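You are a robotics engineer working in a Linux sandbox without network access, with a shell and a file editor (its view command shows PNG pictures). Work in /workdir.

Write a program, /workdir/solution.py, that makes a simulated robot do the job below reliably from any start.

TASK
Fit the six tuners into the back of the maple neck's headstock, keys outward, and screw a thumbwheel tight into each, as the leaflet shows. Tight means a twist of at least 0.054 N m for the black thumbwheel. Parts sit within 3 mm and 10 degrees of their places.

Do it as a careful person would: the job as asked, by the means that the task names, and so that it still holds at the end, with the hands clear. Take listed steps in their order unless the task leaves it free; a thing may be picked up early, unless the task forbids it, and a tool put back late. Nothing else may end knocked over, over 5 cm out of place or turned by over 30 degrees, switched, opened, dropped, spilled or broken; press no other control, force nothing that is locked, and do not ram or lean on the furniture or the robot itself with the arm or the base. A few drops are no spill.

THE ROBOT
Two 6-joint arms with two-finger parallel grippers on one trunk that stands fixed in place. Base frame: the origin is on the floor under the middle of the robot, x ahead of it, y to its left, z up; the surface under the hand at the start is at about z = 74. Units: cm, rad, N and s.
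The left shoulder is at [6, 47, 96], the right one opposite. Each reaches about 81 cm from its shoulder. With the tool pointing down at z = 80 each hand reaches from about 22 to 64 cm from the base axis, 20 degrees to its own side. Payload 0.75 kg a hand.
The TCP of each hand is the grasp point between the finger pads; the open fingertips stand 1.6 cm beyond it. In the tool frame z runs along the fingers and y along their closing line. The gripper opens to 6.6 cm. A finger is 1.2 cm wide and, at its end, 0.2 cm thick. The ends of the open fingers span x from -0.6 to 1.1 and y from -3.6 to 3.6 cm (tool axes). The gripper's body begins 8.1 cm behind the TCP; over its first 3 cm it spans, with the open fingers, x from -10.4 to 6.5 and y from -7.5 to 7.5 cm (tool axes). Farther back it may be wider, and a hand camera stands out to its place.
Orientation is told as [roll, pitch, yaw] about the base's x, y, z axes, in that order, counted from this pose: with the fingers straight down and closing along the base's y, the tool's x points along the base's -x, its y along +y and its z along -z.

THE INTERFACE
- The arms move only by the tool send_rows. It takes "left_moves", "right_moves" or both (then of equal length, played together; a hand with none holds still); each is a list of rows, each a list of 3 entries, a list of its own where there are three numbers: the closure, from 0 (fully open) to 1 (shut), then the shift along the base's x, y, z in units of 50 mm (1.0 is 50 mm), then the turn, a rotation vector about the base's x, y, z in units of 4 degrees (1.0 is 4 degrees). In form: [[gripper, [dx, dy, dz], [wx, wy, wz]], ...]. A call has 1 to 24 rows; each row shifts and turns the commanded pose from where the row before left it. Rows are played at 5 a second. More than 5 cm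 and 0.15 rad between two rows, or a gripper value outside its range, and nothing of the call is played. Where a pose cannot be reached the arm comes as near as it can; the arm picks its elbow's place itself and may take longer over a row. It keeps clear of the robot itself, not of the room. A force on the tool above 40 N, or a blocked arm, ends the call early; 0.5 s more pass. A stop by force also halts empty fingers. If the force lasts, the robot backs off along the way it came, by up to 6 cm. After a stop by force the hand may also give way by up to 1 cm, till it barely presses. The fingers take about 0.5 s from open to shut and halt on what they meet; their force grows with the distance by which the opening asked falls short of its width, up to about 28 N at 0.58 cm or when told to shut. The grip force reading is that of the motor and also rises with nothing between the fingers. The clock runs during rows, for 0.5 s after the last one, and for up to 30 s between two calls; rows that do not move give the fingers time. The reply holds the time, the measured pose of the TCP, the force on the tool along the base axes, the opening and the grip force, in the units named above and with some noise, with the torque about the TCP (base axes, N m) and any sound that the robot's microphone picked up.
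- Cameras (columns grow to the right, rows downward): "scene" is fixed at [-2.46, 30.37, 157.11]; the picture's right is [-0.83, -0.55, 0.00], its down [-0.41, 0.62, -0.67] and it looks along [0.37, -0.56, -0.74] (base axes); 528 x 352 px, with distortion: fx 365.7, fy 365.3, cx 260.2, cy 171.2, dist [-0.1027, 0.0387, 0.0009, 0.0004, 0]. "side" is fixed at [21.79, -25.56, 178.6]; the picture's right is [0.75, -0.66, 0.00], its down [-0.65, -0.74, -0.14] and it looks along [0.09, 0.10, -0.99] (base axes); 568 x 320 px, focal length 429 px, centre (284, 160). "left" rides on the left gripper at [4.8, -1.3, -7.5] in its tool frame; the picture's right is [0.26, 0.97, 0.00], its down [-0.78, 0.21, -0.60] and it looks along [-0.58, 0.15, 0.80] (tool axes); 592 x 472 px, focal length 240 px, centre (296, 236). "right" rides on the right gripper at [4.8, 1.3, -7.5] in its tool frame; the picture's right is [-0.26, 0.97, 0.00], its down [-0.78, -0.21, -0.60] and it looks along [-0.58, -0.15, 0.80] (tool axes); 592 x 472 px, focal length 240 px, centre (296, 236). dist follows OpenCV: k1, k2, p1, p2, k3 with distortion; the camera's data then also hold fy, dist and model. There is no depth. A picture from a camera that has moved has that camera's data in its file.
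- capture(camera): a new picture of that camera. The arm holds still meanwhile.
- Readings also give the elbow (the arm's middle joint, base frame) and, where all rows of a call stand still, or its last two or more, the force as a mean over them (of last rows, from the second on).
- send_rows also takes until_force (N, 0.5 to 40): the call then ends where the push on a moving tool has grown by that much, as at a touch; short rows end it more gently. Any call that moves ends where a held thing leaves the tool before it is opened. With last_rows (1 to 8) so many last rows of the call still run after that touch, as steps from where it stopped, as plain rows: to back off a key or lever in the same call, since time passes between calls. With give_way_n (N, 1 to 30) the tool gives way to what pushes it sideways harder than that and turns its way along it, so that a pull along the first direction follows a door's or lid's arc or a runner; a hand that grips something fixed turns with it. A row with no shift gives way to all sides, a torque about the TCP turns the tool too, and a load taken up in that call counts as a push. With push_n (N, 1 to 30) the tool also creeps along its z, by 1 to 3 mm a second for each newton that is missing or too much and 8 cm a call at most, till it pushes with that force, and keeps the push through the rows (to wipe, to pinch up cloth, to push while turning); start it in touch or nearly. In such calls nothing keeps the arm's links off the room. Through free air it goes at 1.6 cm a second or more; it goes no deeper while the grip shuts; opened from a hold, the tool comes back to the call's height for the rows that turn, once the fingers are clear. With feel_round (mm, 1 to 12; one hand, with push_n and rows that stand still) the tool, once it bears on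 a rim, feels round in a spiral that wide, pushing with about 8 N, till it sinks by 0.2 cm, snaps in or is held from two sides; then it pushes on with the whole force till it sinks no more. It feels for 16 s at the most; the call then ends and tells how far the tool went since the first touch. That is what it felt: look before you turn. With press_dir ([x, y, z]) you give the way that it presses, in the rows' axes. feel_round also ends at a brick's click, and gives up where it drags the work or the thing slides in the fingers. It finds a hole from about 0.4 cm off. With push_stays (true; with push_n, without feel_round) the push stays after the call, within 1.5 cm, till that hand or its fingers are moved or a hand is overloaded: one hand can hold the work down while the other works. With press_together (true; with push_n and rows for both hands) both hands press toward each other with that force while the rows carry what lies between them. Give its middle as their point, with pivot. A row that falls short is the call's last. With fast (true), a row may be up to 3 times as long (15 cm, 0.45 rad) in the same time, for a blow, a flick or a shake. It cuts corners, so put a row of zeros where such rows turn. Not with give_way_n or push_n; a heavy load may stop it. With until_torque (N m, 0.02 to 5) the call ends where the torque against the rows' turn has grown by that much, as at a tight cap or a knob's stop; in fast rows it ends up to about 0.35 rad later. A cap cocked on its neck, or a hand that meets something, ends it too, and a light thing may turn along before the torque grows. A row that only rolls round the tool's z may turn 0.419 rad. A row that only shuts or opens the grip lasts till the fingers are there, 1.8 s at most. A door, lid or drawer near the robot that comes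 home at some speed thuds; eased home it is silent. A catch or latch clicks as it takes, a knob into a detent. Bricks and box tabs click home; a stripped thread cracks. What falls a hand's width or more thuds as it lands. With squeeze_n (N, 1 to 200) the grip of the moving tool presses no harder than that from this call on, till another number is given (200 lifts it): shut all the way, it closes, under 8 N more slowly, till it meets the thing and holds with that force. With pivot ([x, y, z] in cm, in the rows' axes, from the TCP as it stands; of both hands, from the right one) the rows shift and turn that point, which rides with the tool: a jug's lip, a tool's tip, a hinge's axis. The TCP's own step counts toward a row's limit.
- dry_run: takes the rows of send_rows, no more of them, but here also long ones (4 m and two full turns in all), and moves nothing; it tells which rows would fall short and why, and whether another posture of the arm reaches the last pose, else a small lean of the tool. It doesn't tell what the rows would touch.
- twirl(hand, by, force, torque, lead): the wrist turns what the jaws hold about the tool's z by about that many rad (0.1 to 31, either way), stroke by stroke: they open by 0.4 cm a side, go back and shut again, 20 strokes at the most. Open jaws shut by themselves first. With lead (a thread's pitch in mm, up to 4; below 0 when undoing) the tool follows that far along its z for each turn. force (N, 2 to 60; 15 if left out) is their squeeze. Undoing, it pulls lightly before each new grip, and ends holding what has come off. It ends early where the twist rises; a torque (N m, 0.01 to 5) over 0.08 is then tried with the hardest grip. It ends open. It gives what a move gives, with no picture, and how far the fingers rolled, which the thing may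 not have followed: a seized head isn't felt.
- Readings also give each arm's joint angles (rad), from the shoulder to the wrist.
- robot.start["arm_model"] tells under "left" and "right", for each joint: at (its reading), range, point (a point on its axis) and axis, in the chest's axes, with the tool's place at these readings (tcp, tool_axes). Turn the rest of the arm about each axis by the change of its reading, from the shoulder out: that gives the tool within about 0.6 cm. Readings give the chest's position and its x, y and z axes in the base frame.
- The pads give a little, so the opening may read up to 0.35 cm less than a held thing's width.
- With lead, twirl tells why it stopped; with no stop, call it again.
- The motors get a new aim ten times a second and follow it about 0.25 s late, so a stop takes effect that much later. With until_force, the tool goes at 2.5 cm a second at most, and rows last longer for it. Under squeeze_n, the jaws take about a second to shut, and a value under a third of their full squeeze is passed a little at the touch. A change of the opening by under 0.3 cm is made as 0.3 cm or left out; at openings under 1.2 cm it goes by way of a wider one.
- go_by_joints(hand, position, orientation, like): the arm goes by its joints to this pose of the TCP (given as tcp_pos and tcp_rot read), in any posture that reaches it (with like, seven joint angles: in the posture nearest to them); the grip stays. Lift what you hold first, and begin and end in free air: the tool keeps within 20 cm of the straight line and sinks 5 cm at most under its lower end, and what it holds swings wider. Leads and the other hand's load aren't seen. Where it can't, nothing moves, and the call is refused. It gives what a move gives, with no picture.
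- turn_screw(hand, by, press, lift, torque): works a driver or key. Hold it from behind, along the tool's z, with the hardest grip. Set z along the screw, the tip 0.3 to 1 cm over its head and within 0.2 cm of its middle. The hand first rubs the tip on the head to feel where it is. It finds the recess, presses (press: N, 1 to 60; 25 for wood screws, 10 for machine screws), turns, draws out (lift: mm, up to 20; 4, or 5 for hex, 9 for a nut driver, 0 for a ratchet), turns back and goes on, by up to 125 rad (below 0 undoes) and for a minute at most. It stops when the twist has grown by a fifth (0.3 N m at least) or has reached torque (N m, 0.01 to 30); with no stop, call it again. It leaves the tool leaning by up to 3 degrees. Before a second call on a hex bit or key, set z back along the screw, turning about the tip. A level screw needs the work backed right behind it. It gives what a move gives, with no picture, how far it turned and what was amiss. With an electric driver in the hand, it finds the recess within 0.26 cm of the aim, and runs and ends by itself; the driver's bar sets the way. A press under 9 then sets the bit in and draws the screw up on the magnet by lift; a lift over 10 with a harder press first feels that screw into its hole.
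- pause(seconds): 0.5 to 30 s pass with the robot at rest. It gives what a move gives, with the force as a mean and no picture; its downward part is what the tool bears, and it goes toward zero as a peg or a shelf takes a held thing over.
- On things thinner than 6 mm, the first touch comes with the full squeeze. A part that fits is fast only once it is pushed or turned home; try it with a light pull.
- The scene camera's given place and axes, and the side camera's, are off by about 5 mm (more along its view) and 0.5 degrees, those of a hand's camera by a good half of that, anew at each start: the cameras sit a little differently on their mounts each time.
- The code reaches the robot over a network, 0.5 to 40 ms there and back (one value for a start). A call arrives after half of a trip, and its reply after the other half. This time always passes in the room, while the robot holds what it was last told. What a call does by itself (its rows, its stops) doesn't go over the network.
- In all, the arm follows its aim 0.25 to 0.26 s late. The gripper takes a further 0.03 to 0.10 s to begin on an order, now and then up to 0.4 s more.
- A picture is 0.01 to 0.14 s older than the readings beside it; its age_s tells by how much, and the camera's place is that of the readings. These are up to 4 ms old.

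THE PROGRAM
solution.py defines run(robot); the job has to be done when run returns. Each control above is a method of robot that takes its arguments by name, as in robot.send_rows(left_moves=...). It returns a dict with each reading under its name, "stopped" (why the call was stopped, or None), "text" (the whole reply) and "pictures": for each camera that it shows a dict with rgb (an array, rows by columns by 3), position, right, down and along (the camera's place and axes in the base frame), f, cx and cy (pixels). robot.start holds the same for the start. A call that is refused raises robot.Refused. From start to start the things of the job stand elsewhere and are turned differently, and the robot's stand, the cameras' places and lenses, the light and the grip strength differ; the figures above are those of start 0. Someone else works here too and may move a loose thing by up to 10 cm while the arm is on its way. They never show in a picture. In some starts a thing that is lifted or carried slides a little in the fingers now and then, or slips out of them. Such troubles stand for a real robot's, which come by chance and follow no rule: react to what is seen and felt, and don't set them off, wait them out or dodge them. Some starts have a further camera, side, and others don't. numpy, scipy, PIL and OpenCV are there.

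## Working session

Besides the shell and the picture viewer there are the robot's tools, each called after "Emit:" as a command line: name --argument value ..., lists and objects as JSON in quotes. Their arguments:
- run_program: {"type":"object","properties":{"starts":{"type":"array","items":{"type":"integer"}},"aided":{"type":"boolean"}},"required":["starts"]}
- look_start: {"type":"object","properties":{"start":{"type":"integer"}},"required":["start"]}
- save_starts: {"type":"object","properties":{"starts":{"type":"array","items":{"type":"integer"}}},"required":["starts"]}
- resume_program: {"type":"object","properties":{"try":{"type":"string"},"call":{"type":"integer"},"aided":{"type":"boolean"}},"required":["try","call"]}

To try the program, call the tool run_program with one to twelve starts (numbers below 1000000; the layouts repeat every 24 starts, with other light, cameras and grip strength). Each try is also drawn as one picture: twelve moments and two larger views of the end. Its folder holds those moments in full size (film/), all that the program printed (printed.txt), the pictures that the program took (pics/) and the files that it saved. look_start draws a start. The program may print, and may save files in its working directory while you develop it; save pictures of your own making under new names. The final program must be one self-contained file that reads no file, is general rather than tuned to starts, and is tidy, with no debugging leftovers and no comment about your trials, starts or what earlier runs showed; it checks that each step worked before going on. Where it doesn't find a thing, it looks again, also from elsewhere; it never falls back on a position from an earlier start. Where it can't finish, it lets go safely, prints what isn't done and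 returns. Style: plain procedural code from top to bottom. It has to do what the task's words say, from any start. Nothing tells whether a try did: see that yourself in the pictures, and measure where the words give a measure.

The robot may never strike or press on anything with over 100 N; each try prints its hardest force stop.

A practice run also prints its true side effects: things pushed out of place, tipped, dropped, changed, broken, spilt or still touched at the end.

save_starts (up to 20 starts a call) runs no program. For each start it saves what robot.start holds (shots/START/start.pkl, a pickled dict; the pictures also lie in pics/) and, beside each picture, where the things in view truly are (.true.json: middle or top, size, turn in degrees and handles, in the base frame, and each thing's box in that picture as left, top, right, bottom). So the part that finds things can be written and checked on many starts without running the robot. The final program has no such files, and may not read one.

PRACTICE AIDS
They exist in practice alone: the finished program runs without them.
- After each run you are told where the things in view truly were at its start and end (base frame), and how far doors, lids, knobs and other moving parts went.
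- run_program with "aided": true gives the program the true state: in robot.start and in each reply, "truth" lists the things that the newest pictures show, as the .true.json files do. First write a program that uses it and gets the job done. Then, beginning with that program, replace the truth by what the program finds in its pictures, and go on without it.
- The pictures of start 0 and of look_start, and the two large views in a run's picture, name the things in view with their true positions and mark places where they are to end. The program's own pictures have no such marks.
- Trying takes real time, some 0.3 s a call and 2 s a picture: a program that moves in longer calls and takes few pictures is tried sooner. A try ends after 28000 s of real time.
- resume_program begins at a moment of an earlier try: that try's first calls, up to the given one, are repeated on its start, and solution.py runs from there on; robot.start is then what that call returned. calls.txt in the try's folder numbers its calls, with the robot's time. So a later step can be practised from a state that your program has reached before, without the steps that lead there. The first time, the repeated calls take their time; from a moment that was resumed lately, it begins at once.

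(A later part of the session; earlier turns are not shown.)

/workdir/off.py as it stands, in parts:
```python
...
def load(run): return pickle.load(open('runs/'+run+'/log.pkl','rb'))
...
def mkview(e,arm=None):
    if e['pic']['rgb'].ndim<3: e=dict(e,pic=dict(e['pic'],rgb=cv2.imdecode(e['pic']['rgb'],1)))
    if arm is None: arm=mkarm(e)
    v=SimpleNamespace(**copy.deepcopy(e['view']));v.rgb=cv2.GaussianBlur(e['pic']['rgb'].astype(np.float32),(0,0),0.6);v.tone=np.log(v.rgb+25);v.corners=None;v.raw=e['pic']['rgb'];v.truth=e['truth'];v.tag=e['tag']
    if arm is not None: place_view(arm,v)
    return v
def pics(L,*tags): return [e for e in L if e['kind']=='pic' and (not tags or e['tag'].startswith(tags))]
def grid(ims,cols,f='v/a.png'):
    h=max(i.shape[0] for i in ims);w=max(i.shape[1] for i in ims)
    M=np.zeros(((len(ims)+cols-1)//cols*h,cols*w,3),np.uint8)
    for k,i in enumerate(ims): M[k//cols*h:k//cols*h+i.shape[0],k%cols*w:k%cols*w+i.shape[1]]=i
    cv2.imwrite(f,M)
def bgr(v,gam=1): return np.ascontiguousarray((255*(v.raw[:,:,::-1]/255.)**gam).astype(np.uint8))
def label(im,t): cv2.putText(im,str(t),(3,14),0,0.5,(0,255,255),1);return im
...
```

Emit:
run_program --starts '[0,4,12]' --aided true

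```text
start 0: the program ran to its end; ended at 1794 s after 1122 calls; force stops 487, the hardest at 40 N; side effects: none; picture: runs/023_start0/film.png
truly, at the start (base frame, cm): treble side tuner middle [31.5, 7.7, 75.3], turned -34.0 degrees; treble side tuner middle [40.5, -5.5, 76.6], turned -90.0 degrees; treble side tuner middle [40.5, -11.0, 76.6], turned -90.0 degrees; bass side tuner middle [41.5, 7.4, 75.3], turned -157.0 degrees; bass side tuner middle [33.1, -5.5, 76.6], turned -90.0 degrees; bass side tuner middle [33.1, -11.0, 76.6], turned -90.0 degrees; black thumbwheel middle [29.0, -15.8, 74.8], turned -2.0 degrees; black thumbwheel middle [46.5, -18.2, 74.8], turned -6.0 degrees; black thumbwheel middle [29.2, -19.9, 74.8], turned 170.0 degrees; black thumbwheel middle [29.7, -25.0, 74.8], turned -121.0 degrees; black thumbwheel middle [46.2, -30.8, 74.8], turned 15.0 degrees; black thumbwheel middle [34.4, -41.0, 74.8], turned 170.0 degrees; tuner block middle [36.8, -5.8, 75.6], turned -90.0 degrees; maple guitar neck middle [54.3, -29.2, 77.6], turned -90.0 degrees; red tape gun middle [45.7, 19.4, 76.9], turned 2.0 degrees; thumbwheel block middle [38.3, -27.0, 74.8], turned -90.0 degrees
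truly, at the end (base frame, cm): treble side tuner middle [42.4, -51.4, 75.3], turned -37.0 degrees; treble side tuner middle [40.5, -5.5, 76.6], turned -90.0 degrees; treble side tuner middle [40.5, -11.0, 76.6], turned -90.0 degrees; bass side tuner middle [41.5, 7.4, 75.3], turned -157.0 degrees; bass side tuner middle [33.1, -5.5, 76.6], turned -90.0 degrees; bass side tuner middle [33.1, -11.0, 76.6], turned -90.0 degrees; black thumbwheel middle [29.0, -15.8, 74.8], turned -2.0 degrees; black thumbwheel middle [46.5, -18.2, 74.8], turned -6.0 degrees; black thumbwheel middle [29.2, -19.9, 74.8], turned 170.0 degrees; black thumbwheel middle [29.7, -25.0, 74.8], turned -121.0 degrees; black thumbwheel middle [46.2, -30.8, 74.8], turned 15.0 degrees; black thumbwheel middle [34.4, -41.0, 74.8], turned 170.0 degrees; maple guitar neck middle [54.3, -29.2, 77.6], turned -90.0 degrees; thumbwheel block middle [38.3, -27.0, 74.8], turned -90.0 degrees; brown carton right bottom flap middle [34.8, 39.0, 74.4], turned to -0.0 degrees (shut 90.0, open 0.0); brown carton back bottom flap middle [34.4, 42.5, 75.1], turned to 0.0 degrees (shut 90.0, open 0.0)
truly, parts that move: brown carton right bottom flap turns from 90 (shut) to 0 (open) degrees: -0 at the start, -0 to -0 on the way, -0 at the end; brown carton back bottom flap turns from 90 (shut) to 0 (open) degrees: 0 at the start, 0 to 0 on the way, 0 at the end
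now the measured one']
!! 1779.1 ['hardest press of base, trunk or arm so far: 38 N', 'stops so far: 580, the hardest at 40 N', 'stopped in row 6 (right hand): the force on the tool passed its limit at 40 N (the readings are from after the stop); the commanded pose is now the measured one']
!! 1780.6 ['hardest press of base, trunk or arm so far: 38 N', 'stops so far: 581, the hardest at 40 N', 'stopped in row 5 (right hand): the force on the tool passed its limit at 40 N (the readings are from after the stop); the commanded pose is now the measured one']
!! 1782.4 ['hardest press of base, trunk or arm so far: 38 N', 'stops so far: 582, the hardest at 40 N', 'stopped in row 7 (right hand): the force on the tool passed its limit at 40 N (the readings are from after the stop); the commanded pose is now the measured one']
!! 1784.0 ['hardest press of base, trunk or arm so far: 38 N', 'stops so far: 583, the hardest at 40 N', 'stopped in row 6 (right hand): the force on the tool passed its limit at 40 N (the readings are from after the stop); the commanded pose is now the measured one']
!! 1785.7 ['hardest press of base, trunk or arm so far: 38 N', 'stops so far: 584, the hardest at 40 N', 'stopped in row 7 (right hand): the force on the tool passed its limit at 40 N (the readings are from after the stop); the commanded pose is now the measured one']
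!! 1787.6 ['hardest press of base, trunk or arm so far: 38 N', 'stops so far: 585, the hardest at 40 N', 'stopped in row 7 (right hand): the force on the tool passed its limit at 40 N (the readings are from after the stop); the commanded pose is now the measured one']
!! 1789.4 ['hardest press of base, trunk or arm so far: 38 N', 'stops so far: 586, the hardest at 40 N', 'stopped in row 7 (right hand): the force on the tool passed its limit at 40 N (the readings are from after the stop); the commanded pose is now the measured one']
!! 1790.5 ['hardest press of base, trunk or arm so far: 38 N', 'stops so far: 586, the hardest at 40 N']
!! 1791.7 ['hardest press of base, trunk or arm so far: 38 N', 'stops so far: 586, the hardest at 40 N']
!! 1792.8 ['hardest press of base, trunk or arm so far: 38 N', 'stops so far: 586, the hardest at 40 N']
!! 1793.9 ['the right forearm leant on something, up to 27 N', 'hardest press of base, trunk or arm so far: 38 N', 'stops so far: 586, the hardest at 40 N']
[1122 1794s c0] take: False w1.85 h63 l41 flip s-9 open3.0 
[1122 1794s c1] next_step: MARK 000000
END MARK 000000 1793.9

start 4: the program ran to its end; ended at 1630 s after 1037 calls; force stops 0; side effects: none; picture: runs/023_start4/film.png
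truly, at the start (base frame, cm): treble side tuner middle [43.1, 3.8, 76.6], turned -88.0 degrees; treble side tuner middle [43.4, -1.7, 76.6], turned -88.0 degrees; treble side tuner middle [43.6, -7.2, 76.6], turned -88.0 degrees; bass side tuner middle [35.8, 3.5, 76.6], turned -88.0 degrees; bass side tuner middle [36.0, -2.0, 76.6], turned -88.0 degrees; bass side tuner middle [36.3, -7.5, 76.6], turned -88.0 degrees; black thumbwheel middle [29.0, -26.9, 74.8], turned -49.0 degrees; black thumbwheel middle [34.0, -29.1, 75.6], turned -123.0 degrees; black thumbwheel middle [46.0, -42.0, 74.8], turned 51.0 degrees; black thumbwheel middle [32.7, -40.8, 74.8], turned -32.0 degrees; black thumbwheel middle [30.6, -15.2, 74.8], turned 65.0 degrees; black thumbwheel middle [47.1, -31.1, 74.8], turned -91.0 degrees; tuner block middle [39.7, -2.0, 75.6], turned -88.0 degrees; thumbwheel block middle [38.3, -27.0, 74.8], turned -90.0 degrees; maple guitar neck middle [54.3, -29.2, 77.6], turned -90.0 degrees; red tape gun middle [45.7, 19.4, 76.9], turned 2.0 degrees
truly, at the end (base frame, cm): treble side tuner middle [58.1, -10.1, 78.5], turned -155.0 degrees; treble side tuner middle [58.9, -8.8, 78.6], turned -98.0 degrees; treble side tuner middle [58.6, -0.5, 78.0], turned -89.0 degrees; bass side tuner middle [36.1, 2.9, 76.6], turned -89.0 degrees; bass side tuner middle [36.2, -2.6, 76.6], turned -88.0 degrees; bass side tuner middle [36.4, -8.0, 76.6], turned -89.0 degrees; black thumbwheel middle [29.0, -26.9, 74.8], turned -49.0 degrees; black thumbwheel middle [34.0, -29.1, 75.6], turned -123.0 degrees; black thumbwheel middle [46.0, -42.0, 74.8], turned 51.0 degrees; black thumbwheel middle [32.7, -40.8, 74.8], turned -32.0 degrees; black thumbwheel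 middle [30.6, -15.2, 74.8], turned 65.0 degrees; black thumbwheel middle [47.1, -31.1, 74.8], turned -91.0 degrees; maple guitar neck middle [54.3, -29.2, 77.6], turned -90.0 degrees; thumbwheel block middle [38.3, -27.0, 74.8], turned -90.0 degrees; brown carton right bottom flap middle [34.8, 39.0, 74.4], turned to -0.0 degrees (shut 90.0, open 0.0); brown carton back bottom flap middle [34.4, 42.5, 75.1], turned to 0.0 degrees (shut 90.0, open 0.0)
truly, parts that move: brown carton right bottom flap turns from 90 (shut) to 0 (open) degrees: -0 at the start, -0 to -0 on the way, -0 at the end; brown carton back bottom flap turns from 90 (shut) to 0 (open) degrees: 0 at the start, 0 to 0 on the way, 0 at the end; brown carton right wall turns from 90 (shut) to 0 (open) degrees: 2 at the start, 2 to 2 on the way, 2 at the end
55 |true[ 0.24 -0.18  0.09] y-32 t0
     w*[ 33.92 -29.75  75.45] y-1 t2 s0.54 |true[ 0.25 -0.17  0.15] y-123 t3
[965 1511s c13] next_step: MARK 001000
[989 1552s c10] survey: [[40.0, -3.6, 77.2], [38.2, -27.8, 75.6]]
     b*[37.89 -3.54 77.29] y-88 t3 s0.59 |true[-0.05 -0.26 -0.11] y-88 t0
     b*[37.77  1.89 77.27] y-89 t2 s0.58 |true[-0.03 -0.21 -0.11] y-89 t0
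     b*[37.95 -9.04 77.23] y-89 t3 s0.58 |true[ 0.09 -0.2  -0.08] y-89 t0
     w*[ 33.84 -29.86  75.6 ] y1 t0 s0.63 |true[ 0.33 -0.06 -0.  ] y-123 t3
     w[ 47.04 -31.91  74.67] y-0 t1 s0.63 |true[ 0.23 -0.02  0.13] y-91 t0
     w[ 32.52 -41.45  74.77] y1 t0 s0.61 |true[ 0.35 -0.17  0.03] y-32 t0
     w[ 28.86 -27.5   74.71] y1 t1 s0.60 |true[ 0.31 -0.22  0.09] y-49 t0
     w[ 30.54 -16.03  74.81] y-0 t2 s0.60 |true[ 0.23  0.   -0.01] y65 t0
     w[ 45.79 -42.78  74.73] y0 t3 s0.60 |true[ 0.38 -0.04  0.07] y51 t0
[989 1552s c10] next_step: MARK 001000
[1013 1591s c11] survey: [[40.2, -3.3, 77.2], [38.2, -27.6, 75.6]]
     w[ 29.03 -27.49  74.71] y-1 t1 s0.72 |true[ 0.14 -0.24  0.09] y-49 t0
     w[ 30.69 -15.78  74.74] y-0 t1 s0.71 |true[ 0.08 -0.24  0.06] y65 t0
     w[ 47.2  -31.81  74.72] y-0 t3 s0.68 |true[ 0.07 -0.11  0.08] y-91 t0
     b*[37.82  1.86 77.15] y-91 t4 s0.58 |true[-0.08 -0.23 -0.02] y-89 t0
     w*[ 34.03 -29.68  75.49] y1 t0 s0.63 |true[ 0.14 -0.25  0.11] y-123 t3
     w[ 32.62 -41.41  74.82] y0 t2 s0.62 |true[ 0.25 -0.22 -0.02] y-32 t0
     b*[37.97 -3.6  77.24] y-90 t1 s0.52 |true[-0.15 -0.24 -0.05] y-88 t0
     b*[38.11 -9.11 77.29] y-91 t2 s0.50 |true[-0.11 -0.16 -0.07] y-89 t0
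     w[ 45.97 -42.78  74.66] y0 t1 s0.54 |true[ 0.2  -0.04  0.14] y51 t0
[1013 1591s c11] next_step: MARK 001000
[1037 1630s c13] survey: [[40.2, -3.3, 77.2], [38.0, -27.8, 75.6]]
     w[ 30.68 -15.79  74.76] y0 t1 s0.81 |true[ 0.09 -0.23  0.04] y65 t0
     b*[37.98 -8.97 77.3 ] y-90 t2 s0.59 |true[ 0.06 -0.26 -0.15] y-89 t0
     b*[37.78  1.89 77.28] y-89 t2 s0.59 |true[-0.04 -0.2  -0.14] y-89 t0
     w[ 28.96 -27.52  74.74] y1 t2 s0.67 |true[ 0.21 -0.2   0.06] y-49 t0
     b*[37.96 -3.56 77.21] y-88 t1 s0.57 |true[-0.12 -0.23 -0.03] y-88 t0
     w[ 32.68 -41.4   74.77] y0 t2 s0.61 |true[ 0.19 -0.22  0.03] y-32 t0
     w[ 45.78 -42.78  74.65] y-1 t2 s0.59 |true[ 0.39 -0.04  0.15] y51 t0
     w[ 47.17 -31.86  74.7 ] y-1 t1 s0.57 |true[ 0.1  -0.06  0.1 ] y-91 t0
     w*[ 33.99 -29.77  75.49] y-0 t2 s0.55 |true[ 0.18 -0.15  0.11] y-123 t3
[1037 1630s c13] next_step: MARK 001000
END MARK 001000 1629.9

start 12: the program ran to its end; ended at 1723 s after 1089 calls; force stops 2, the hardest at 40 N; side effects: none; picture: runs/023_start12/film.png
truly, at the start (base frame, cm): treble side tuner middle [45.1, 6.9, 75.3], turned -3.0 degrees; treble side tuner middle [40.5, -5.5, 76.6], turned -90.0 degrees; treble side tuner middle [40.5, -11.0, 76.6], turned -90.0 degrees; bass side tuner middle [35.5, 6.5, 75.3], turned -29.0 degrees; bass side tuner middle [33.1, -5.5, 76.6], turned -90.0 degrees; bass side tuner middle [36.5, -17.4, 74.8], turned -36.0 degrees; black thumbwheel middle [29.2, -15.6, 74.8], turned 91.0 degrees; black thumbwheel middle [39.2, -40.6, 74.8], turned -168.0 degrees; black thumbwheel middle [33.5, -37.0, 74.8], turned 86.0 degrees; black thumbwheel middle [46.5, -37.2, 74.8], turned -167.0 degrees; black thumbwheel middle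 [28.6, -25.0, 74.8], turned -161.0 degrees; black thumbwheel middle [46.1, -28.7, 74.8], turned 65.0 degrees; thumbwheel block middle [38.3, -27.0, 74.8], turned -90.0 degrees; maple guitar neck middle [54.3, -29.2, 77.6], turned -90.0 degrees; tuner block middle [36.8, -5.7, 75.6], turned -90.0 degrees; red tape gun middle [45.7, 19.4, 76.9], turned 2.0 degrees
truly, at the end (base frame, cm): treble side tuner middle [31.8, -43.8, 75.3], turned 24.0 degrees; treble side tuner middle [58.4, -8.5, 78.0], turned -90.0 degrees; treble side tuner middle [58.4, -0.6, 78.0], turned -93.0 degrees; bass side tuner middle [35.5, 6.5, 75.3], turned -29.0 degrees; bass side tuner middle [33.1, -5.6, 76.6], turned -90.0 degrees; bass side tuner middle [36.5, -17.4, 74.8], turned -36.0 degrees; black thumbwheel middle [29.2, -15.6, 74.8], turned 91.0 degrees; black thumbwheel middle [39.2, -40.6, 74.8], turned -168.0 degrees; black thumbwheel middle [33.5, -37.0, 74.8], turned 86.0 degrees; black thumbwheel middle [46.5, -37.2, 74.8], turned -167.0 degrees; black thumbwheel middle [28.6, -25.0, 74.8], turned -161.0 degrees; black thumbwheel middle [46.1, -28.7, 74.8], turned 65.0 degrees; thumbwheel block middle [38.3, -27.0, 74.8], turned -90.0 degrees; maple guitar neck middle [54.2, -29.2, 77.6], turned -90.0 degrees; brown carton right bottom flap middle [34.8, 39.0, 74.4], turned to -0.0 degrees (shut 90.0, open 0.0); brown carton back bottom flap middle [34.4, 42.5, 75.1], turned to 0.0 degrees (shut 90.0, open 0.0)
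truly, parts that move: brown carton right bottom flap turns from 90 (shut) to 0 (open) degrees: -0 at the start, -0 to -0 on the way, -0 at the end; brown carton back bottom flap turns from 90 (shut) to 0 (open) degrees: 0 at the start, 0 to 0 on the way, 0 at the end; brown carton right wall turns from 90 (shut) to 0 (open) degrees: 2 at the start, 2 to 2 on the way, 2 at the end
dest press of base, trunk or arm so far: 42 N', 'stops so far: 9, the hardest at 40 N']
[1070 1693s c0] still_there: True 0.55
!! 1694.4 ['hardest press of base, trunk or arm so far: 42 N', 'stops so far: 9, the hardest at 40 N']
!! 1695.3 ['hardest press of base, trunk or arm so far: 42 N', 'stops so far: 9, the hardest at 40 N']
!! 1696.2 ['hardest press of base, trunk or arm so far: 42 N', 'stops so far: 9, the hardest at 40 N']
!! 1697.2 ['hardest press of base, trunk or arm so far: 42 N', 'stops so far: 9, the hardest at 40 N']
!! 1698.3 ['hardest press of base, trunk or arm so far: 42 N', 'stops so far: 9, the hardest at 40 N']
!! 1699.4 ['hardest press of base, trunk or arm so far: 42 N', 'stops so far: 9, the hardest at 40 N']
[1076 1699s c0] take: True w1.85 h123 l46 flip s-9 open1.78 t[ 32.83 -43.56  76.12] y35 t88 s0.00 |true[-0.15  0.4   0.19] y16 t91
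[1077 1699s c0] check_hold: True open1.78 at[ 0.32 -0.02  0.6 ] hold[ 0.21 -0.01  0.65] z[-0.72 -0.01 -0.69] t[ 32.85 -43.62  76.22] y26 t90 s0.00 |true[-0.18  0.48  0.07] y16 t91
!! 1708.1 ['hardest press of base, trunk or arm so far: 42 N', 'stops so far: 9, the hardest at 40 N']
[1080 1708s c0] check_hold: True open1.78 at[ 0.34 -0.06  0.58] hold[ 0.17 -0.05  0.65] z[-0.71 -0.01 -0.7 ] t[55.89 -4.48 81.67] y-89 t1 s0.00 |true[-0.07  0.14  0.02] y-91 t1
!! 1717.0 ['hardest press of base, trunk or arm so far: 42 N', 'stops so far: 9, the hardest at 40 N']
[1083 1717s c0] check_hold: True open1.78 at[ 0.35 -0.01  0.55] hold[ 0.16 -0.01  0.64] z[-0.73 -0.01 -0.69] t[ 33.13 -43.74  76.91] y22 t90 s0.00 |true[-0.25  0.48  0.05] y14 t92
[1083 1717s c1] carry: t[ 32.77 -43.67  75.4 ] y24 t90 s0.00 h122 l44 flip s-9
!! 1718.2 ['hardest press of base, trunk or arm so far: 42 N', 'stops so far: 9, the hardest at 40 N']
!! 1719.2 ['hardest press of base, trunk or arm so far: 42 N', 'stops so far: 9, the hardest at 40 N']
!! 1720.1 ['hardest press of base, trunk or arm so far: 42 N', 'stops so far: 9, the hardest at 40 N']
[1086 1720s c0] lower: 0.10 off[-0.04 -0.05  0.07] t[ 32.73 -43.71  75.48] y41 t87 s0.00 |true[-0.26  0.45  0.03] y31 t89
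!! 1721.2 ['hardest press of base, trunk or arm so far: 42 N', 'stops so far: 9, the hardest at 40 N']
!! 1722.3 ['hardest press of base, trunk or arm so far: 42 N', 'stops so far: 9, the hardest at 40 N']
!! 1723.5 ['hardest press of base, trunk or arm so far: 42 N', 'stops so far: 9, the hardest at 40 N']
[1089 1724s c4] next_step: MARK 101000
END MARK 101000 1723.5
```

```bash
cd /workdir; head -52 runs/023_start0/printed.txt | cut -c1-230
```

```text
[18 22s c2] find_headstock: [54.13 -4.98 78.6 ] yaw -0.0 d[-0.17  0.02  0.  ] err[  3.9    5.56  -7.07  -8.47  12.26 -33.76]
[42 49s c18] survey: [[36.6, -5.7, 77.2], [37.9, -27.0, 75.6]]
     w[ 29.07 -19.87  74.87] y0 t0 s0.88 |true[-0.05 -0.01 -0.07] y170 t0
     w[ 28.81 -15.77  74.89] y-0 t0 s0.84 |true[ 0.01 -0.01 -0.09] y-2 t0
     w[ 46.39 -18.16  74.78] y-0 t0 s0.79 |true[-0.06 -0.02  0.02] y-6 t0
     w[ 29.6  -24.88  74.84] y0 t1 s0.78 |true[-0.08 -0.1  -0.04] y-121 t0
     t*[38.83 -5.88 77.12] y-90 t3 s0.70 |true[ 0.06 -0.03  0.07] y-90 t0
     w[ 34.33 -40.94  74.77] y-1 t1 s0.77 |true[-0.1  -0.04  0.03] y170 t0
     b*[34.42 -5.89 77.12] y-90 t2 s0.67 |true[-0.03 -0.    0.03] y-90 t0
     b*[ 34.4  -11.43  77.19] y-91 t1 s0.67 |true[-0.02  0.03 -0.02] y-90 t0
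     t*[ 38.88 -11.44  77.23] y-89 t0 s0.65 |true[-0.    0.04 -0.03] y-90 t0
     w[ 46.06 -30.7   74.81] y0 t2 s0.72 |true[-0.03 -0.08 -0.01] y15 t0
     b[40.17  6.3  75.37] y-151 t91 s0.62 |true[ 0.03 -0.02  0.12] y-157 t90
     t[32.21  6.48 75.33] y-36 t91 s0.54 |true[ 0.05 -0.07  0.13] y-34 t90
MARK 000000 42
[48 75s c2] inspect: t[32.18  6.34 75.4 ] y-37 t90 s0.77 |true[0.04 0.04 0.09] y-34 t90 n=13
[57 88s c0] take: True w1.85 h113 l10 s8 open1.76 t[32.1   6.31 76.25] y-37 t90 s0.00 |true[-0.07  0.07  0.04] y-26 t89
[58 88s c0] check_hold: True open1.76 at[-0.7  -0.02  0.29] hold[0.21 0.03 0.73] z[-0.99 -0.   -0.11] t[32.14  6.36 76.16] y-28 t89 s0.00 |true[-0.1   0.04  0.14] y-26 t89
[61 96s c0] check_hold: True open1.76 at[-0.68 -0.03  0.28] hold[0.2  0.04 0.7 ] z[-0.99 -0.01 -0.11] t[ 43.29 -52.91  76.86] y-36 t90 s0.00 |true[-0.18  0.08 -0.01] y-34 t90
[61 96s c0] carry: t[ 43.25 -52.89  75.4 ] y-36 t90 s0.00 h108 l11 s9
[68 102s c0] lower: 0.07 off[-0.    0.07  0.08] t[ 43.25 -52.83  75.48] y-45 t91 s0.00 |true[-0.18  0.08  0.05] y-39 t90
[71 106s c3] next_step: MARK 000000
[77 114s c1] inspect: t[ 43.27 -52.84  75.46] y-36 t90 s0.79 |true[-0.21  0.08  0.01] y-37 t90 n=14
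!! 118.7 ['stops so far: 1, the hardest at 40 N', 'stopped in row 16 (right hand): the force on the tool passed its limit at 40 N (the readings are from after the stop); the commanded pose is now the measured one']
!! 119.8 ['stops so far: 2, the hardest at 40 N', 'stopped in row 3 (right hand): the force on the tool passed its limit at 40 N (the readings are from after the stop); the commanded pose is now the measured one']
!! 120.9 ['stops so far: 3, the hardest at 40 N', 'stopped in row 3 (right hand): the force on the tool passed its limit at 40 N (the readings are from after the stop); the commanded pose is now the measured one']
!! 122.0 ['stops so far: 4, the hardest at 40 N', 'stopped in row 4 (right hand): the force on the tool passed its limit at 40 N (the readings are from after the stop); the commanded pose is now the measured one']
!! 123.3 ['stops so far: 5, the hardest at 40 N', 'stopped in row 4 (right hand): the force on the tool passed its limit at 40 N (the readings are from after the stop); the commanded pose is now the measured one']
!! 124.8 ['stops so far: 6, the hardest at 40 N', 'stopped in row 6 (right hand): the force on the tool passed its limit at 40 N (the readings are from after the stop); the commanded pose is now the measured one']
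!! 126.5 ['stops so far: 7, the hardest at 40 N', 'stopped in row 6 (right hand): the force on the tool passed its limit at 40 N (the readings are from after the stop); the commanded pose is now the measured one']
!! 128.2 ['stops so far: 8, the hardest at 40 N', 'stopped in row 6 (right hand): the force on the tool passed its limit at 40 N (the readings are from after the stop); the commanded pose is now the measured one']
!! 129.8 ['stops so far: 9, the hardest at 40 N', 'stopped in row 6 (right hand): the force on the tool passed its limit at 40 N (the readings are from after the stop); the commanded pose is now the measured one']
!! 131.4 ['stops so far: 10, the hardest at 40 N', 'stopped in row 6 (right hand): the force on the tool passed its limit at 40 N (the readings are from after the stop); the commanded pose is now the measured one']
!! 133.1 ['stops so far: 11, the hardest at 40 N', 'stopped in row 6 (right hand): the force on the tool passed its limit at 40 N (the readings are from after the stop); the commanded pose is now the measured one']
!! 134.8 ['stops so far: 12, the hardest at 40 N', 'stopped in row 6 (right hand): the force on the tool passed its limit at 40 N (the readings are from after the stop); the commanded pose is now the measured one']
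!! 136.4 ['stops so far: 13, the hardest at 40 N', 'stopped in row 6 (right hand): the force on the tool passed its limit at 40 N (the readings are from after the stop); the commanded pose is now the measured one']
!! 138.1 ['stops so far: 14, the hardest at 40 N', 'stopped in row 6 (right hand): the force on the tool passed its limit at 40 N (the readings are from after the stop); the commanded pose is now the measured one']
!! 139.2 ['stops so far: 14, the hardest at 40 N']
!! 140.3 ['stops so far: 14, the hardest at 40 N']
!! 141.4 ['the right forearm leant on something, up to 12 N', 'stops so far: 14, the hardest at 40 N']
!! 142.6 ['the right forearm leant on something, up to 39 N', 'hardest press of base, trunk or arm so far: 38 N', 'stops so far: 15, the hardest at 40 N', 'stopped in row 3 (right hand): the arm was blocked (forearm on something o
[96 143s c0] take: False w1.85 h64 l41 flip s-9 open3.0 
[96 143s c1] next_step: MARK 000000
!! 143.9 ['the right forearm leant on something, up to 13 N', 'hardest press of base, trunk or arm so far: 38 N', 'stops so far: 16, the hardest at 40 N', 'stopped in row 4 (right hand): the arm was blocked; the commanded pose is 
!! 149.8 ['hardest press of base, trunk or arm so far: 38 N', 'stops so far: 16, the hardest at 40 N']
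!! 152.5 ['hardest press of base, trunk or arm so far: 38 N', 'stops so far: 16, the hardest at 40 N']
!! 155.2 ['hardest press of base, trunk or arm so far: 38 N', 'stops so far: 16, the hardest at 40 N']
[104 155s c1] inspect: t[ 43.26 -52.82  75.45] y-31 t89 s0.77 |true[-0.2   0.06  0.04] y-37 t90 n=14
!! 159.8 ['hardest press of base, trunk or arm so far: 38 N', 'stops so far: 17, the hardest at 40 N', 'stopped in row 17 (right hand): the arm was blocked (hand on something outside); the commanded pose is now the measured one']
!! 161.4 ['hardest press of base, trunk or arm so far: 38 N', 'stops so far: 18, the hardest at 40 N', 'stopped in row 6 (right hand): the force on the tool passed its limit at 40 N (the readings are from after the stop); the comm
!! 163.1 ['hardest press of base, trunk or arm so far: 38 N', 'stops so far: 19, the hardest at 40 N', 'stopped in row 6 (right hand): the arm was blocked (hand on something outside); the commanded pose is now the measured one']
!! 164.6 ['hardest press of base, trunk or arm so far: 38 N', 'stops so far: 20, the hardest at 40 N', 'stopped in row 6 (right hand): the force on the tool passed its limit at 40 N (the readings are from after the stop); the comm
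```

```bash
cd /workdir; grep -v '^     [wtb]' runs/023_start4/printed.txt | head -50 | cut -c1-230
```

```text
[18 24s c2] find_headstock: [54.47 -5.82 78.6 ] yaw -0.0 d[ 0.17 -0.82  0.  ] err[ 15.28   6.73  -2.97 -86.85  13.23 -22.78]
[42 51s c18] survey: [[38.0, -27.8, 75.6], [40.0, -2.8, 77.2]]
MARK 000000 42
[48 77s c3] inspect: t*[42.14 -2.86 77.14] y-88 t1 s0.70 |true[-0.   -0.14  0.04] y-88 t0 n=12
[61 94s c0] take: True w2.24 h4 l30 s1 open2.22 t[42.17 -2.89 80.08] y-90 t2 s0.00 |true[-0.04 -0.21  0.04] y-90 t3
[62 94s c0] check_hold: True open2.22 at[ 0.67 -0.23  0.43] hold[-0.22  0.36  0.71] z[-0.02  0.5  -0.86] t[42.07 -2.93 80.22] y-90 t3 s0.00 |true[ 0.06 -0.16 -0.08] y-90 t3
[64 98s c0] check_hold: True open2.22 at[ 0.66 -0.23  0.38] hold[-0.21  0.37  0.67] z[-0.02  0.51 -0.86] t[ 57.   -10.08  81.72] y-91 t1 s0.00 |true[0.22 0.08 0.  ] y-90 t1
[64 98s c0] carry: t*[57.17 -9.83 78.6 ] y-90 t0 s0.00 hole0 h2 l30 s1
[72 105s c0] lower: 0.94 off[ 0.21 -0.01  0.92] t[57.38 -9.84 79.52] y-88 t4 s0.00 |true[ 0.13  0.03 -0.01] y-88 t4
[81 116s c2] review: 0 head[54.47 -5.82] true[array([54.47, -5.82])] n=12 None
[81 116s c6] next_step: MARK 000000
[87 125s c0] inspect: None n=11
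[87 125s c0] next_step: MARK 000000
[93 132s c2] inspect: t*[42.08  2.44 77.11] y-88 t1 s0.66 |true[-0.15 -0.11  0.06] y-88 t0 n=11
[105 147s c0] take: True w2.24 h3 l31 s0 open2.22 t[42.09  2.53 80.36] y-90 t2 s0.00 |true[-0.18 -0.15  0.04] y-90 t2
[106 147s c0] check_hold: True open2.22 at[ 0.68 -0.22  0.39] hold[-0.21  0.38  0.69] z[-0.01  0.52 -0.86] t[41.96  2.51 80.51] y-90 t3 s0.00 |true[-0.03 -0.11 -0.08] y-90 t2
[108 151s c0] check_hold: True open2.22 at[ 0.73 -0.24  0.41] hold[-0.23  0.38  0.75] z[-0.01  0.56 -0.83] t[56.74 -9.79 81.31] y-90 t3 s0.00 |true[0.12 0.16 0.07] y-90 t5
[108 151s c0] carry: t*[57.17 -9.83 78.6 ] y-90 t0 s0.00 hole0 h2 l31 s1
[117 160s c0] lower: 2.61 off[0.11 0.16 2.6 ] t[57.28 -9.66 81.2 ] y-89 t2 s0.00 |true[-0.17  0.1  -0.04] y-90 t8
[126 171s c3] review: 0 head[54.47 -5.82] true[array([54.47, -5.82])] n=12 None
[126 171s c5] next_step: MARK 000000
[132 184s c3] inspect: t*[42.22 -8.69 77.13] y-89 t2 s0.73 |true[-0.   -0.08  0.03] y-88 t0 n=12
[148 203s c0] take: True w2.24 h3 l46 s2 open2.22 t[42.23 -8.61 80.09] y-91 t3 s0.00 |true[ 0.15 -0.28  0.04] y-92 t5
[149 203s c0] check_hold: True open2.22 at[ 0.91 -0.23  0.31] hold[-0.22  0.45  0.85] z[-0.01  0.68 -0.73] t[42.14 -8.65 80.17] y-92 t5 s0.00 |true[ 0.22 -0.22 -0.09] y-92 t5
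[151 207s c0] check_hold: True open2.22 at[ 0.89 -0.23  0.22] hold[-0.21  0.5   0.78] z[-0.02  0.68 -0.73] t[56.89 -1.94 81.49] y-90 t1 s0.00 |true[ 0.14  0.02 -0.17] y-90 t1
[151 207s c0] carry: t*[57.17 -1.83 78.6 ] y-90 t0 s0.00 hole2 h1 l43 s1
[164 220s c0] lower: 0.95 off[0.04 0.1  0.93] t[57.22 -1.73 79.53] y-88 t2 s0.00 |true[ 0.21  0.03 -0.08] y-88 t3
[173 232s c2] review: 2 head[54.47 -5.82] true[array([54.47, -5.82])] n=12 t*[57.31 -1.83 78.67] y-89 t1 s0.63 |true[ 0.02  0.07 -0.08] y-89 t0
[173 232s c5] next_step: MARK 001000
[197 263s c9] survey: [[40.0, -3.6, 77.2], [38.2, -27.8, 75.6]]
[197 263s c10] next_step: MARK 001000
[221 301s c10] survey: [[40.2, -3.3, 77.2], [38.2, -27.6, 75.6]]
[221 301s c10] next_step: MARK 001000
[245 338s c11] survey: [[40.2, -3.6, 77.2], [38.0, -27.8, 75.6]]
[245 338s c11] next_step: MARK 001000
[269 377s c10] survey: [[40.0, -3.6, 77.2], [38.2, -27.8, 75.6]]
[269 377s c10] next_step: MARK 001000
[293 415s c9] survey: [[40.2, -3.3, 77.2], [38.2, -27.6, 75.6]]
[293 415s c9] next_step: MARK 001000
[317 451s c12] survey: [[40.2, -3.3, 77.2], [38.0, -27.8, 75.6]]
[317 451s c12] next_step: MARK 001000
[341 492s c11] survey: [[40.0, -3.6, 77.2], [38.2, -27.8, 75.6]]
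[341 492s c11] next_step: MARK 001000
[365 531s c9] survey: [[40.2, -3.3, 77.2], [38.2, -27.6, 75.6]]
[365 531s c9] next_step: MARK 001000
[389 568s c13] survey: [[40.2, -3.3, 77.2], [38.0, -27.8, 75.6]]
[389 568s c13] next_step: MARK 001000
[413 609s c11] survey: [[40.0, -3.6, 77.2], [38.2, -27.8, 75.6]]
[413 609s c11] next_step: MARK 001000
[437 648s c10] survey: [[40.2, -3.3, 77.2], [38.2, -27.6, 75.6]]
```

```bash
cd /workdir; grep -v "^!! [0-9.]* \['hardest press[^,]*,[^,]*', 'stops so far[^']*'\]" runs/023_start12/printed.txt | head -75 | cut -c1-230
```

```text
[18 22s c2] find_headstock: [53.37 -4.51 78.6 ] yaw 0.0 d[-0.93  0.49  0.  ] err[-17.88   6.85 -10.38  57.88  51.32 -55.82]
[42 49s c18] survey: [[35.9, -5.3, 77.2], [37.1, -26.5, 75.6]]
     w[ 28.36 -14.99  74.78] y-1 t1 s0.85 |true[-0.09 -0.12  0.02] y91 t0
     w[ 28.2 -24.3  74.6] y19 t49 s0.84 |true[-0.53 -0.21  0.2 ] y-161 t0
     t*[38.09 -5.44 77.14] y-90 t1 s0.70 |true[0.03 0.01 0.05] y-90 t0
     w[ 32.91 -36.62  74.57] y0 t0 s0.77 |true[-0.34  0.11  0.23] y86 t0
     w[ 45.44 -28.3   74.57] y-0 t1 s0.75 |true[-0.27  0.08  0.23] y65 t0
     t[45.68  6.81 75.34] y-5 t90 s0.64 |true[-0.05 -0.11  0.12] y-3 t90
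     b*[33.61 -5.38 77.23] y-90 t3 s0.64 |true[ 0.02 -0.05 -0.08] y-90 t0
     t*[ 38.17 -10.97  77.11] y-89 t1 s0.64 |true[-0.04  0.04  0.11] y-90 t0
     w[ 38.53 -40.36  74.87] y0 t0 s0.71 |true[-0.26  0.24 -0.07] y-168 t0
     w[ 45.85 -36.87  74.62] y-1 t1 s0.68 |true[-0.28  0.15  0.18] y-167 t0
     b[ 36.58 -15.59  75.07] y-41 t63 s0.60 |true[-0.14 -0.07  0.25] y-36 t64
     b[36.1   6.9  75.42] y-29 t90 s0.58 |true[ 0.07 -0.1   0.07] y-29 t90
MARK 000000 42
[48 76s c4] inspect: t*[38.02 -5.46 77.2 ] y-90 t2 s0.83 |true[ 0.1   0.01 -0.02] y-90 t0 n=14
[58 91s c0] take: True w2.24 h3 l30 s2 open2.26 t[37.9  -5.51 79.94] y-92 t4 s0.00 |true[ 0.11 -0.01 -0.01] y-92 t5
[59 91s c0] check_hold: True open2.26 at[ 0.57 -0.23  0.44] hold[-0.21  0.27  0.67] z[-0.02  0.5  -0.86] t[37.84 -5.54 79.99] y-92 t5 s0.00 |true[ 0.18  0.03 -0.05] y-92 t5
[61 94s c0] check_hold: True open2.26 at[ 0.58 -0.24  0.47] hold[-0.21  0.27  0.7 ] z[-0.02  0.49 -0.87] t[56.07 -8.66 81.42] y-90 t1 s0.00 |true[0.05 0.05 0.08] y-91 t0
[61 94s c0] carry: t*[56.07 -8.51 78.6 ] y-90 t0 s0.00 hole0 h2 l30 s1
[73 106s c0] lower: 0.10 off[ 0.13 -0.03  0.07] t[56.2  -8.55 78.67] y-87 t6 s0.00 |true[-0.2   0.12 -0.09] y-89 t9
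[82 117s c3] review: 0 head[53.37 -4.51] true[array([53.27, -4.51])] n=15 t*[55.97 -8.5  78.68] y-90 t1 s0.79 |true[ 0.05  0.07 -0.07] y-90 t0
[82 117s c7] next_step: MARK 100000
[88 129s c4] inspect: t*[ 38.03 -10.99  77.18] y-90 t1 s0.83 |true[-0.02 -0.04 -0.  ] y-90 t0 n=15
[100 146s c0] take: True w2.24 h2 l35 s1 open2.27 t[ 38.01 -11.12  80.07] y-93 t3 s0.00 |true[ 0.08 -0.1   0.11] y-95 t6
[101 146s c0] check_hold: True open2.27 at[ 0.71 -0.25  0.44] hold[-0.24  0.34  0.77] z[-0.03  0.57 -0.82] t[ 37.92 -11.17  80.16] y-94 t4 s0.00 |true[ 0.16 -0.01  0.01] y-95 t6
[103 149s c0] check_hold: True open2.26 at[ 0.74 -0.24  0.45] hold[-0.22  0.35  0.8 ] z[-0.04  0.56 -0.82] t[56.05 -4.56 81.62] y-90 t1 s0.00 |true[0.18 0.15 0.09] y-91 t1
[103 149s c0] carry: t*[56.07 -4.51 78.6 ] y-90 t0 s0.00 hole1 h3 l34 s1
[109 155s c0] lower: 0.91 off[0.16 0.05 0.89] t[56.23 -4.46 79.49] y-89 t2 s0.00 |true[-0.02  0.1  -0.04] y-89 t3
[118 166s c3] review: 1 head[53.37 -4.51] true[array([53.27, -4.51])] n=16 None
[118 166s c7] next_step: MARK 100000
[124 177s c4] inspect: t*[56.38 -4.46 78.69] y-81 t4 s0.61 |true[-0.05  0.06  0.51] y-82 t19 n=17
[126 185s c0] still_there: True 0.50
[137 196s c0] take: True w1.85 h82 l37 s2 open1.84 t[56.51 -4.39 81.92] y-81 t5 s0.00 |true[ 0.14 -0.12  0.8 ] y-91 t12
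[138 196s c0] check_hold: True open1.84 at[-0.02 -0.04  0.94] hold[ 0.34 -0.17  0.86] z[-0.36  0.13 -0.92] t[56.67 -3.84 82.22] y-81 t14 s0.00 |true[-0.07 -0.83  0.22] y-91 t12
[140 202s c0] check_hold: True open1.84 at[-0.18 -0.05  0.82] hold[ 0.64 -0.29  0.46] z[-0.65  0.25 -0.72] t[ 41.95 -46.67  78.16] y-81 t9 s0.00 |true[-0.29 -0.27  0.33] y-91 t12
[140 202s c1] carry: t[ 41.87 -46.51  76.56] y-81 t9 s0.00 h83 l36 s3
[150 212s c0] lower: 0.02 off[-0.01  0.07 -0.01] t[ 41.86 -46.45  76.55] y-83 t11 s0.00 |true[-0.24 -0.31  0.33] y-93 t14
[153 215s c6] next_step: MARK 100000
[159 223s c0] inspect: None n=16
[159 223s c1] next_step: MARK 100000
[166 235s c2] inspect: t[45.62  6.73 75.43] y-5 t90 s0.81 |true[ 0.01 -0.02  0.04] y-3 t90 n=17
[166 235s c2] next_step: MARK 100000
[190 264s c15] survey: [[35.9, -5.3, 77.2], [37.4, -26.5, 75.6]]
     w[ 38.52 -40.35  74.78] y1 t1 s0.75 |true[-0.25  0.24  0.02] y-168 t0
     b*[33.56 -5.45 77.19] y-90 t3 s0.66 |true[ 0.09 -0.06 -0.06] y-90 t0
     w[ 32.81 -36.63  74.75] y-1 t0 s0.73 |true[-0.24  0.11  0.05] y86 t0
     w[ 45.38 -28.29  74.69] y-0 t1 s0.71 |true[-0.21  0.08  0.11] y65 t0
     w[ 46.25 -36.77  74.63] y2 t49 s0.75 |true[-0.68  0.06  0.17] y-167 t0
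     w[ 28.14 -24.18  74.61] y29 t51 s0.74 |true[-0.47 -0.34  0.19] y-161 t0
     t[45.65  6.81 75.36] y-4 t90 s0.61 |true[-0.03 -0.12  0.15] y-3 t90
     b[36.06  6.93 75.37] y-38 t89 s0.59 |true[ 0.1  -0.13  0.14] y-29 t90
     b[ 36.54 -15.54  75.18] y-38 t64 s0.58 |true[-0.08 -0.11  0.11] y-36 t64
     w[ 28.42 -14.55  74.64] y80 t50 s0.68 |true[-0.15 -0.56  0.16] y91 t0
     t[ 41.49 -44.75  75.44] y157 t91 s0.54 |true[-0.32  0.18  0.08] y166 t90
[190 264s c15] next_step: MARK 100000
[196 287s c1] inspect: t[ 41.44 -44.77  75.45] y164 t90 s0.73 |true[-0.27  0.22  0.04] y166 t90 n=11
[206 303s c0] take: True w1.85 h-93 l36 flip s-8 open1.78 t[ 41.4  -44.65  76.27] y156 t91 s0.00 |true[-0.11  0.12  0.11] y152 t92
[207 303s c0] check_hold: True open1.78 at[ 0.49 -0.03  0.57] hold[ 0.19 -0.03  0.73] z[-0.82 -0.   -0.57] t[ 41.43 -44.68  76.28] y156 t91 s0.00 |true[-0.14  0.14  0.1 ] y152 t92
[210 310s c0] check_hold: True open1.78 at[ 0.51 -0.05  0.55] hold[ 0.16 -0.04  0.73] z[-0.82 -0.   -0.57] t[55.98 -0.52 81.63] y-90 t1 s0.00 |true[-0.06  0.11  0.07] y-90 t1
[210 310s c0] carry: t*[56.07 -0.51 78.6 ] y-90 t0 s0.00 hole2 h90 l54 s0
[222 321s c0] lower: -0.03 off[-0.04  0.03 -0.03] t[56.03 -0.48 78.57] y-93 t2 s0.00 |true[-0.04  0.04  0.09] y-93 t2
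[231 333s c3] review: 2 head[53.23 -4.5 ] true[array([53.27, -4.51])] n=13 t*[55.89 -0.51 78.68] y-93 t0 s0.72 |true[ 0.11  0.07 -0.09] y-93 t0
[231 333s c5] next_step: MARK 101000
[255 363s c13] survey: [[35.7, -5.2, 77.2], [37.2, -26.5, 75.6]]
     w[ 45.88 -36.91  74.59] y-1 t0 s0.83 |true[-0.31  0.2   0.21] y-167 t0
     w[ 27.71 -24.49  74.77] y-0 t1 s0.81 |true[-0.04 -0.03  0.03] y-161 t0
     b*[33.51 -5.46 77.27] y-91 t1 s0.70 |true[ 0.12 -0.07 -0.1 ] y-90 t0
     w[ 28.35 -15.04  74.8 ] y-1 t0 s0.76 |true[-0.08 -0.07  0.  ] y91 t0
     b[36.13  6.88 75.39] y-20 t91 s0.67 |true[ 0.04 -0.09  0.09] y-29 t90
     w[ 32.92 -36.65  74.56] y-1 t1 s0.75 |true[-0.35  0.14  0.24] y86 t0
     t[45.7   6.76 75.37] y-3 t90 s0.67 |true[-0.08 -0.06  0.11] y-3 t90
     w[ 45.32 -28.27  74.69] y0 t1 s0.72 |true[-0.15  0.05  0.11] y65 t0
     w[ 38.55 -40.38  74.69] y-1 t1 s0.70 |true[-0.28  0.26  0.11] y-168 t0
     b[ 36.55 -15.64  75.17] y-36 t65 s0.62 |true[-0.08 -0.01  0.09] y-36 t64
```

View /workdir/runs/023_start0/film.png

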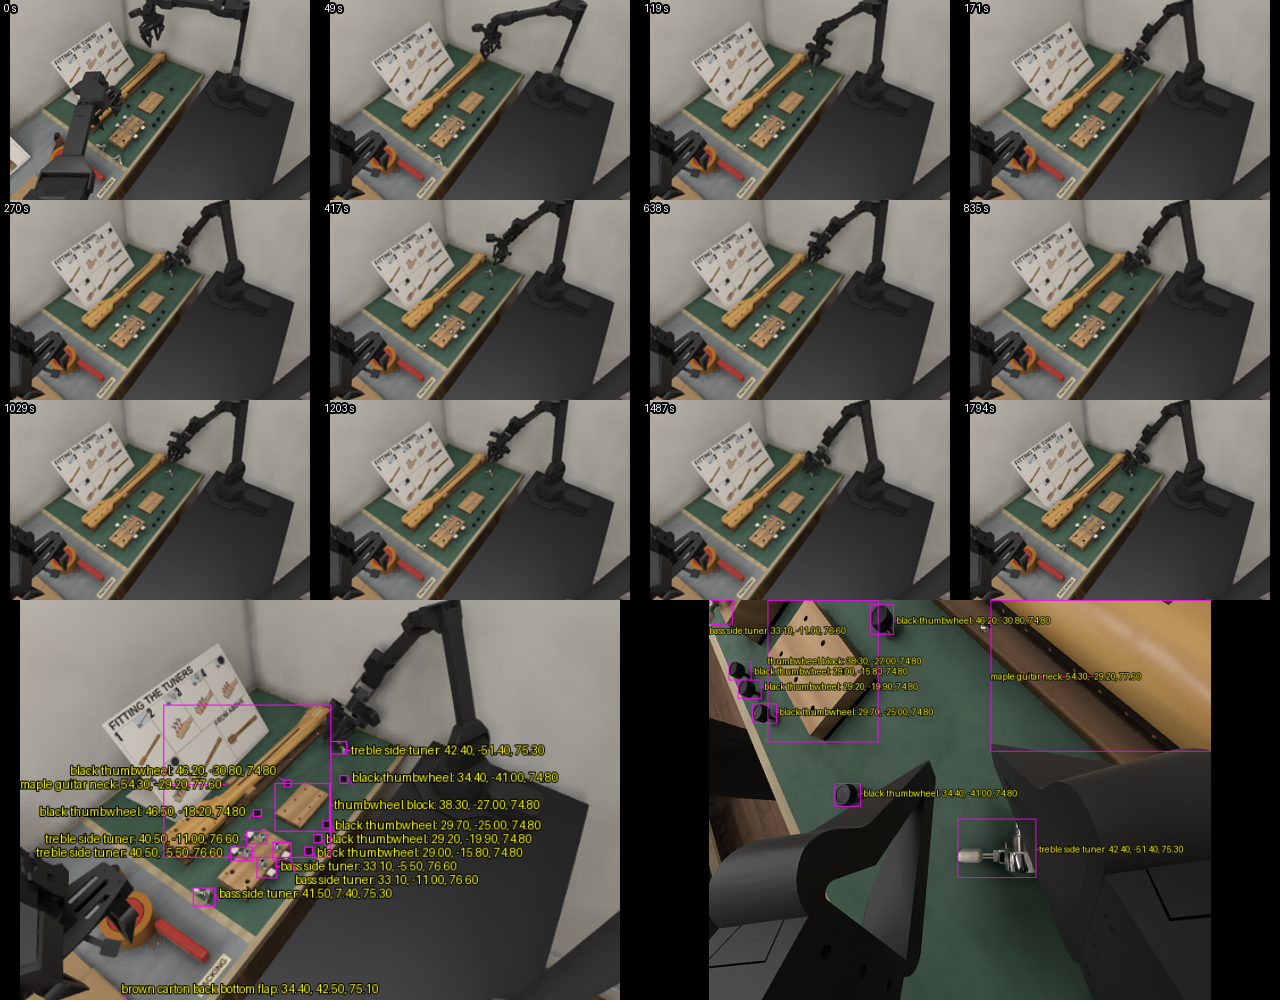

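```bash
cd /workdir; python3 - <<'E'
from off import *
L=load('023_start4');P=pics(L);print([(i,e['n'],e['tag'][:4]) for i,e in enumerate(P[:45])])
grid([label(bgr(mkview(P[i])),i) for i in (21,22,26,27)],2)
E
```

```text
[(0, 4, 'find'), (1, 6, 'find'), (2, 8, 'find'), (3, 10, 'find'), (4, 12, 'find'), (5, 14, 'find'), (6, 16, 'find'), (7, 18, 'find'), (8, 20, 'surv'), (9, 22, 'surv'), (10, 24, 'surv'), (11, 26, 'surv'), (12, 28, 'surv'), (13, 30, 'surv'), (14, 32, 'surv'), (15, 34, 'surv'), (16, 36, 'surv'), (17, 38, 'surv'), (18, 40, 'surv'), (19, 42, 'surv'), (20, 44, 'insp'), (21, 46, 'insp'), (22, 48, 'insp'), (23, 50, 'take'), (24, 62, 'chec'), (25, 64, 'chec'), (26, 77, 'revi'), (27, 79, 'revi'), (28, 81, 'revi'), (29, 83, 'insp'), (30, 85, 'insp'), (31, 87, 'insp'), (32, 89, 'insp'), (33, 91, 'insp'), (34, 93, 'insp'), (35, 95, 'take'), (36, 106, 'chec'), (37, 108, 'chec'), (38, 122, 'revi'), (39, 124, 'revi'), (40, 126, 'revi'), (41, 128, 'insp'), (42, 130, 'insp'), (43, 132, 'insp'), (44, 134, 'take')]
```

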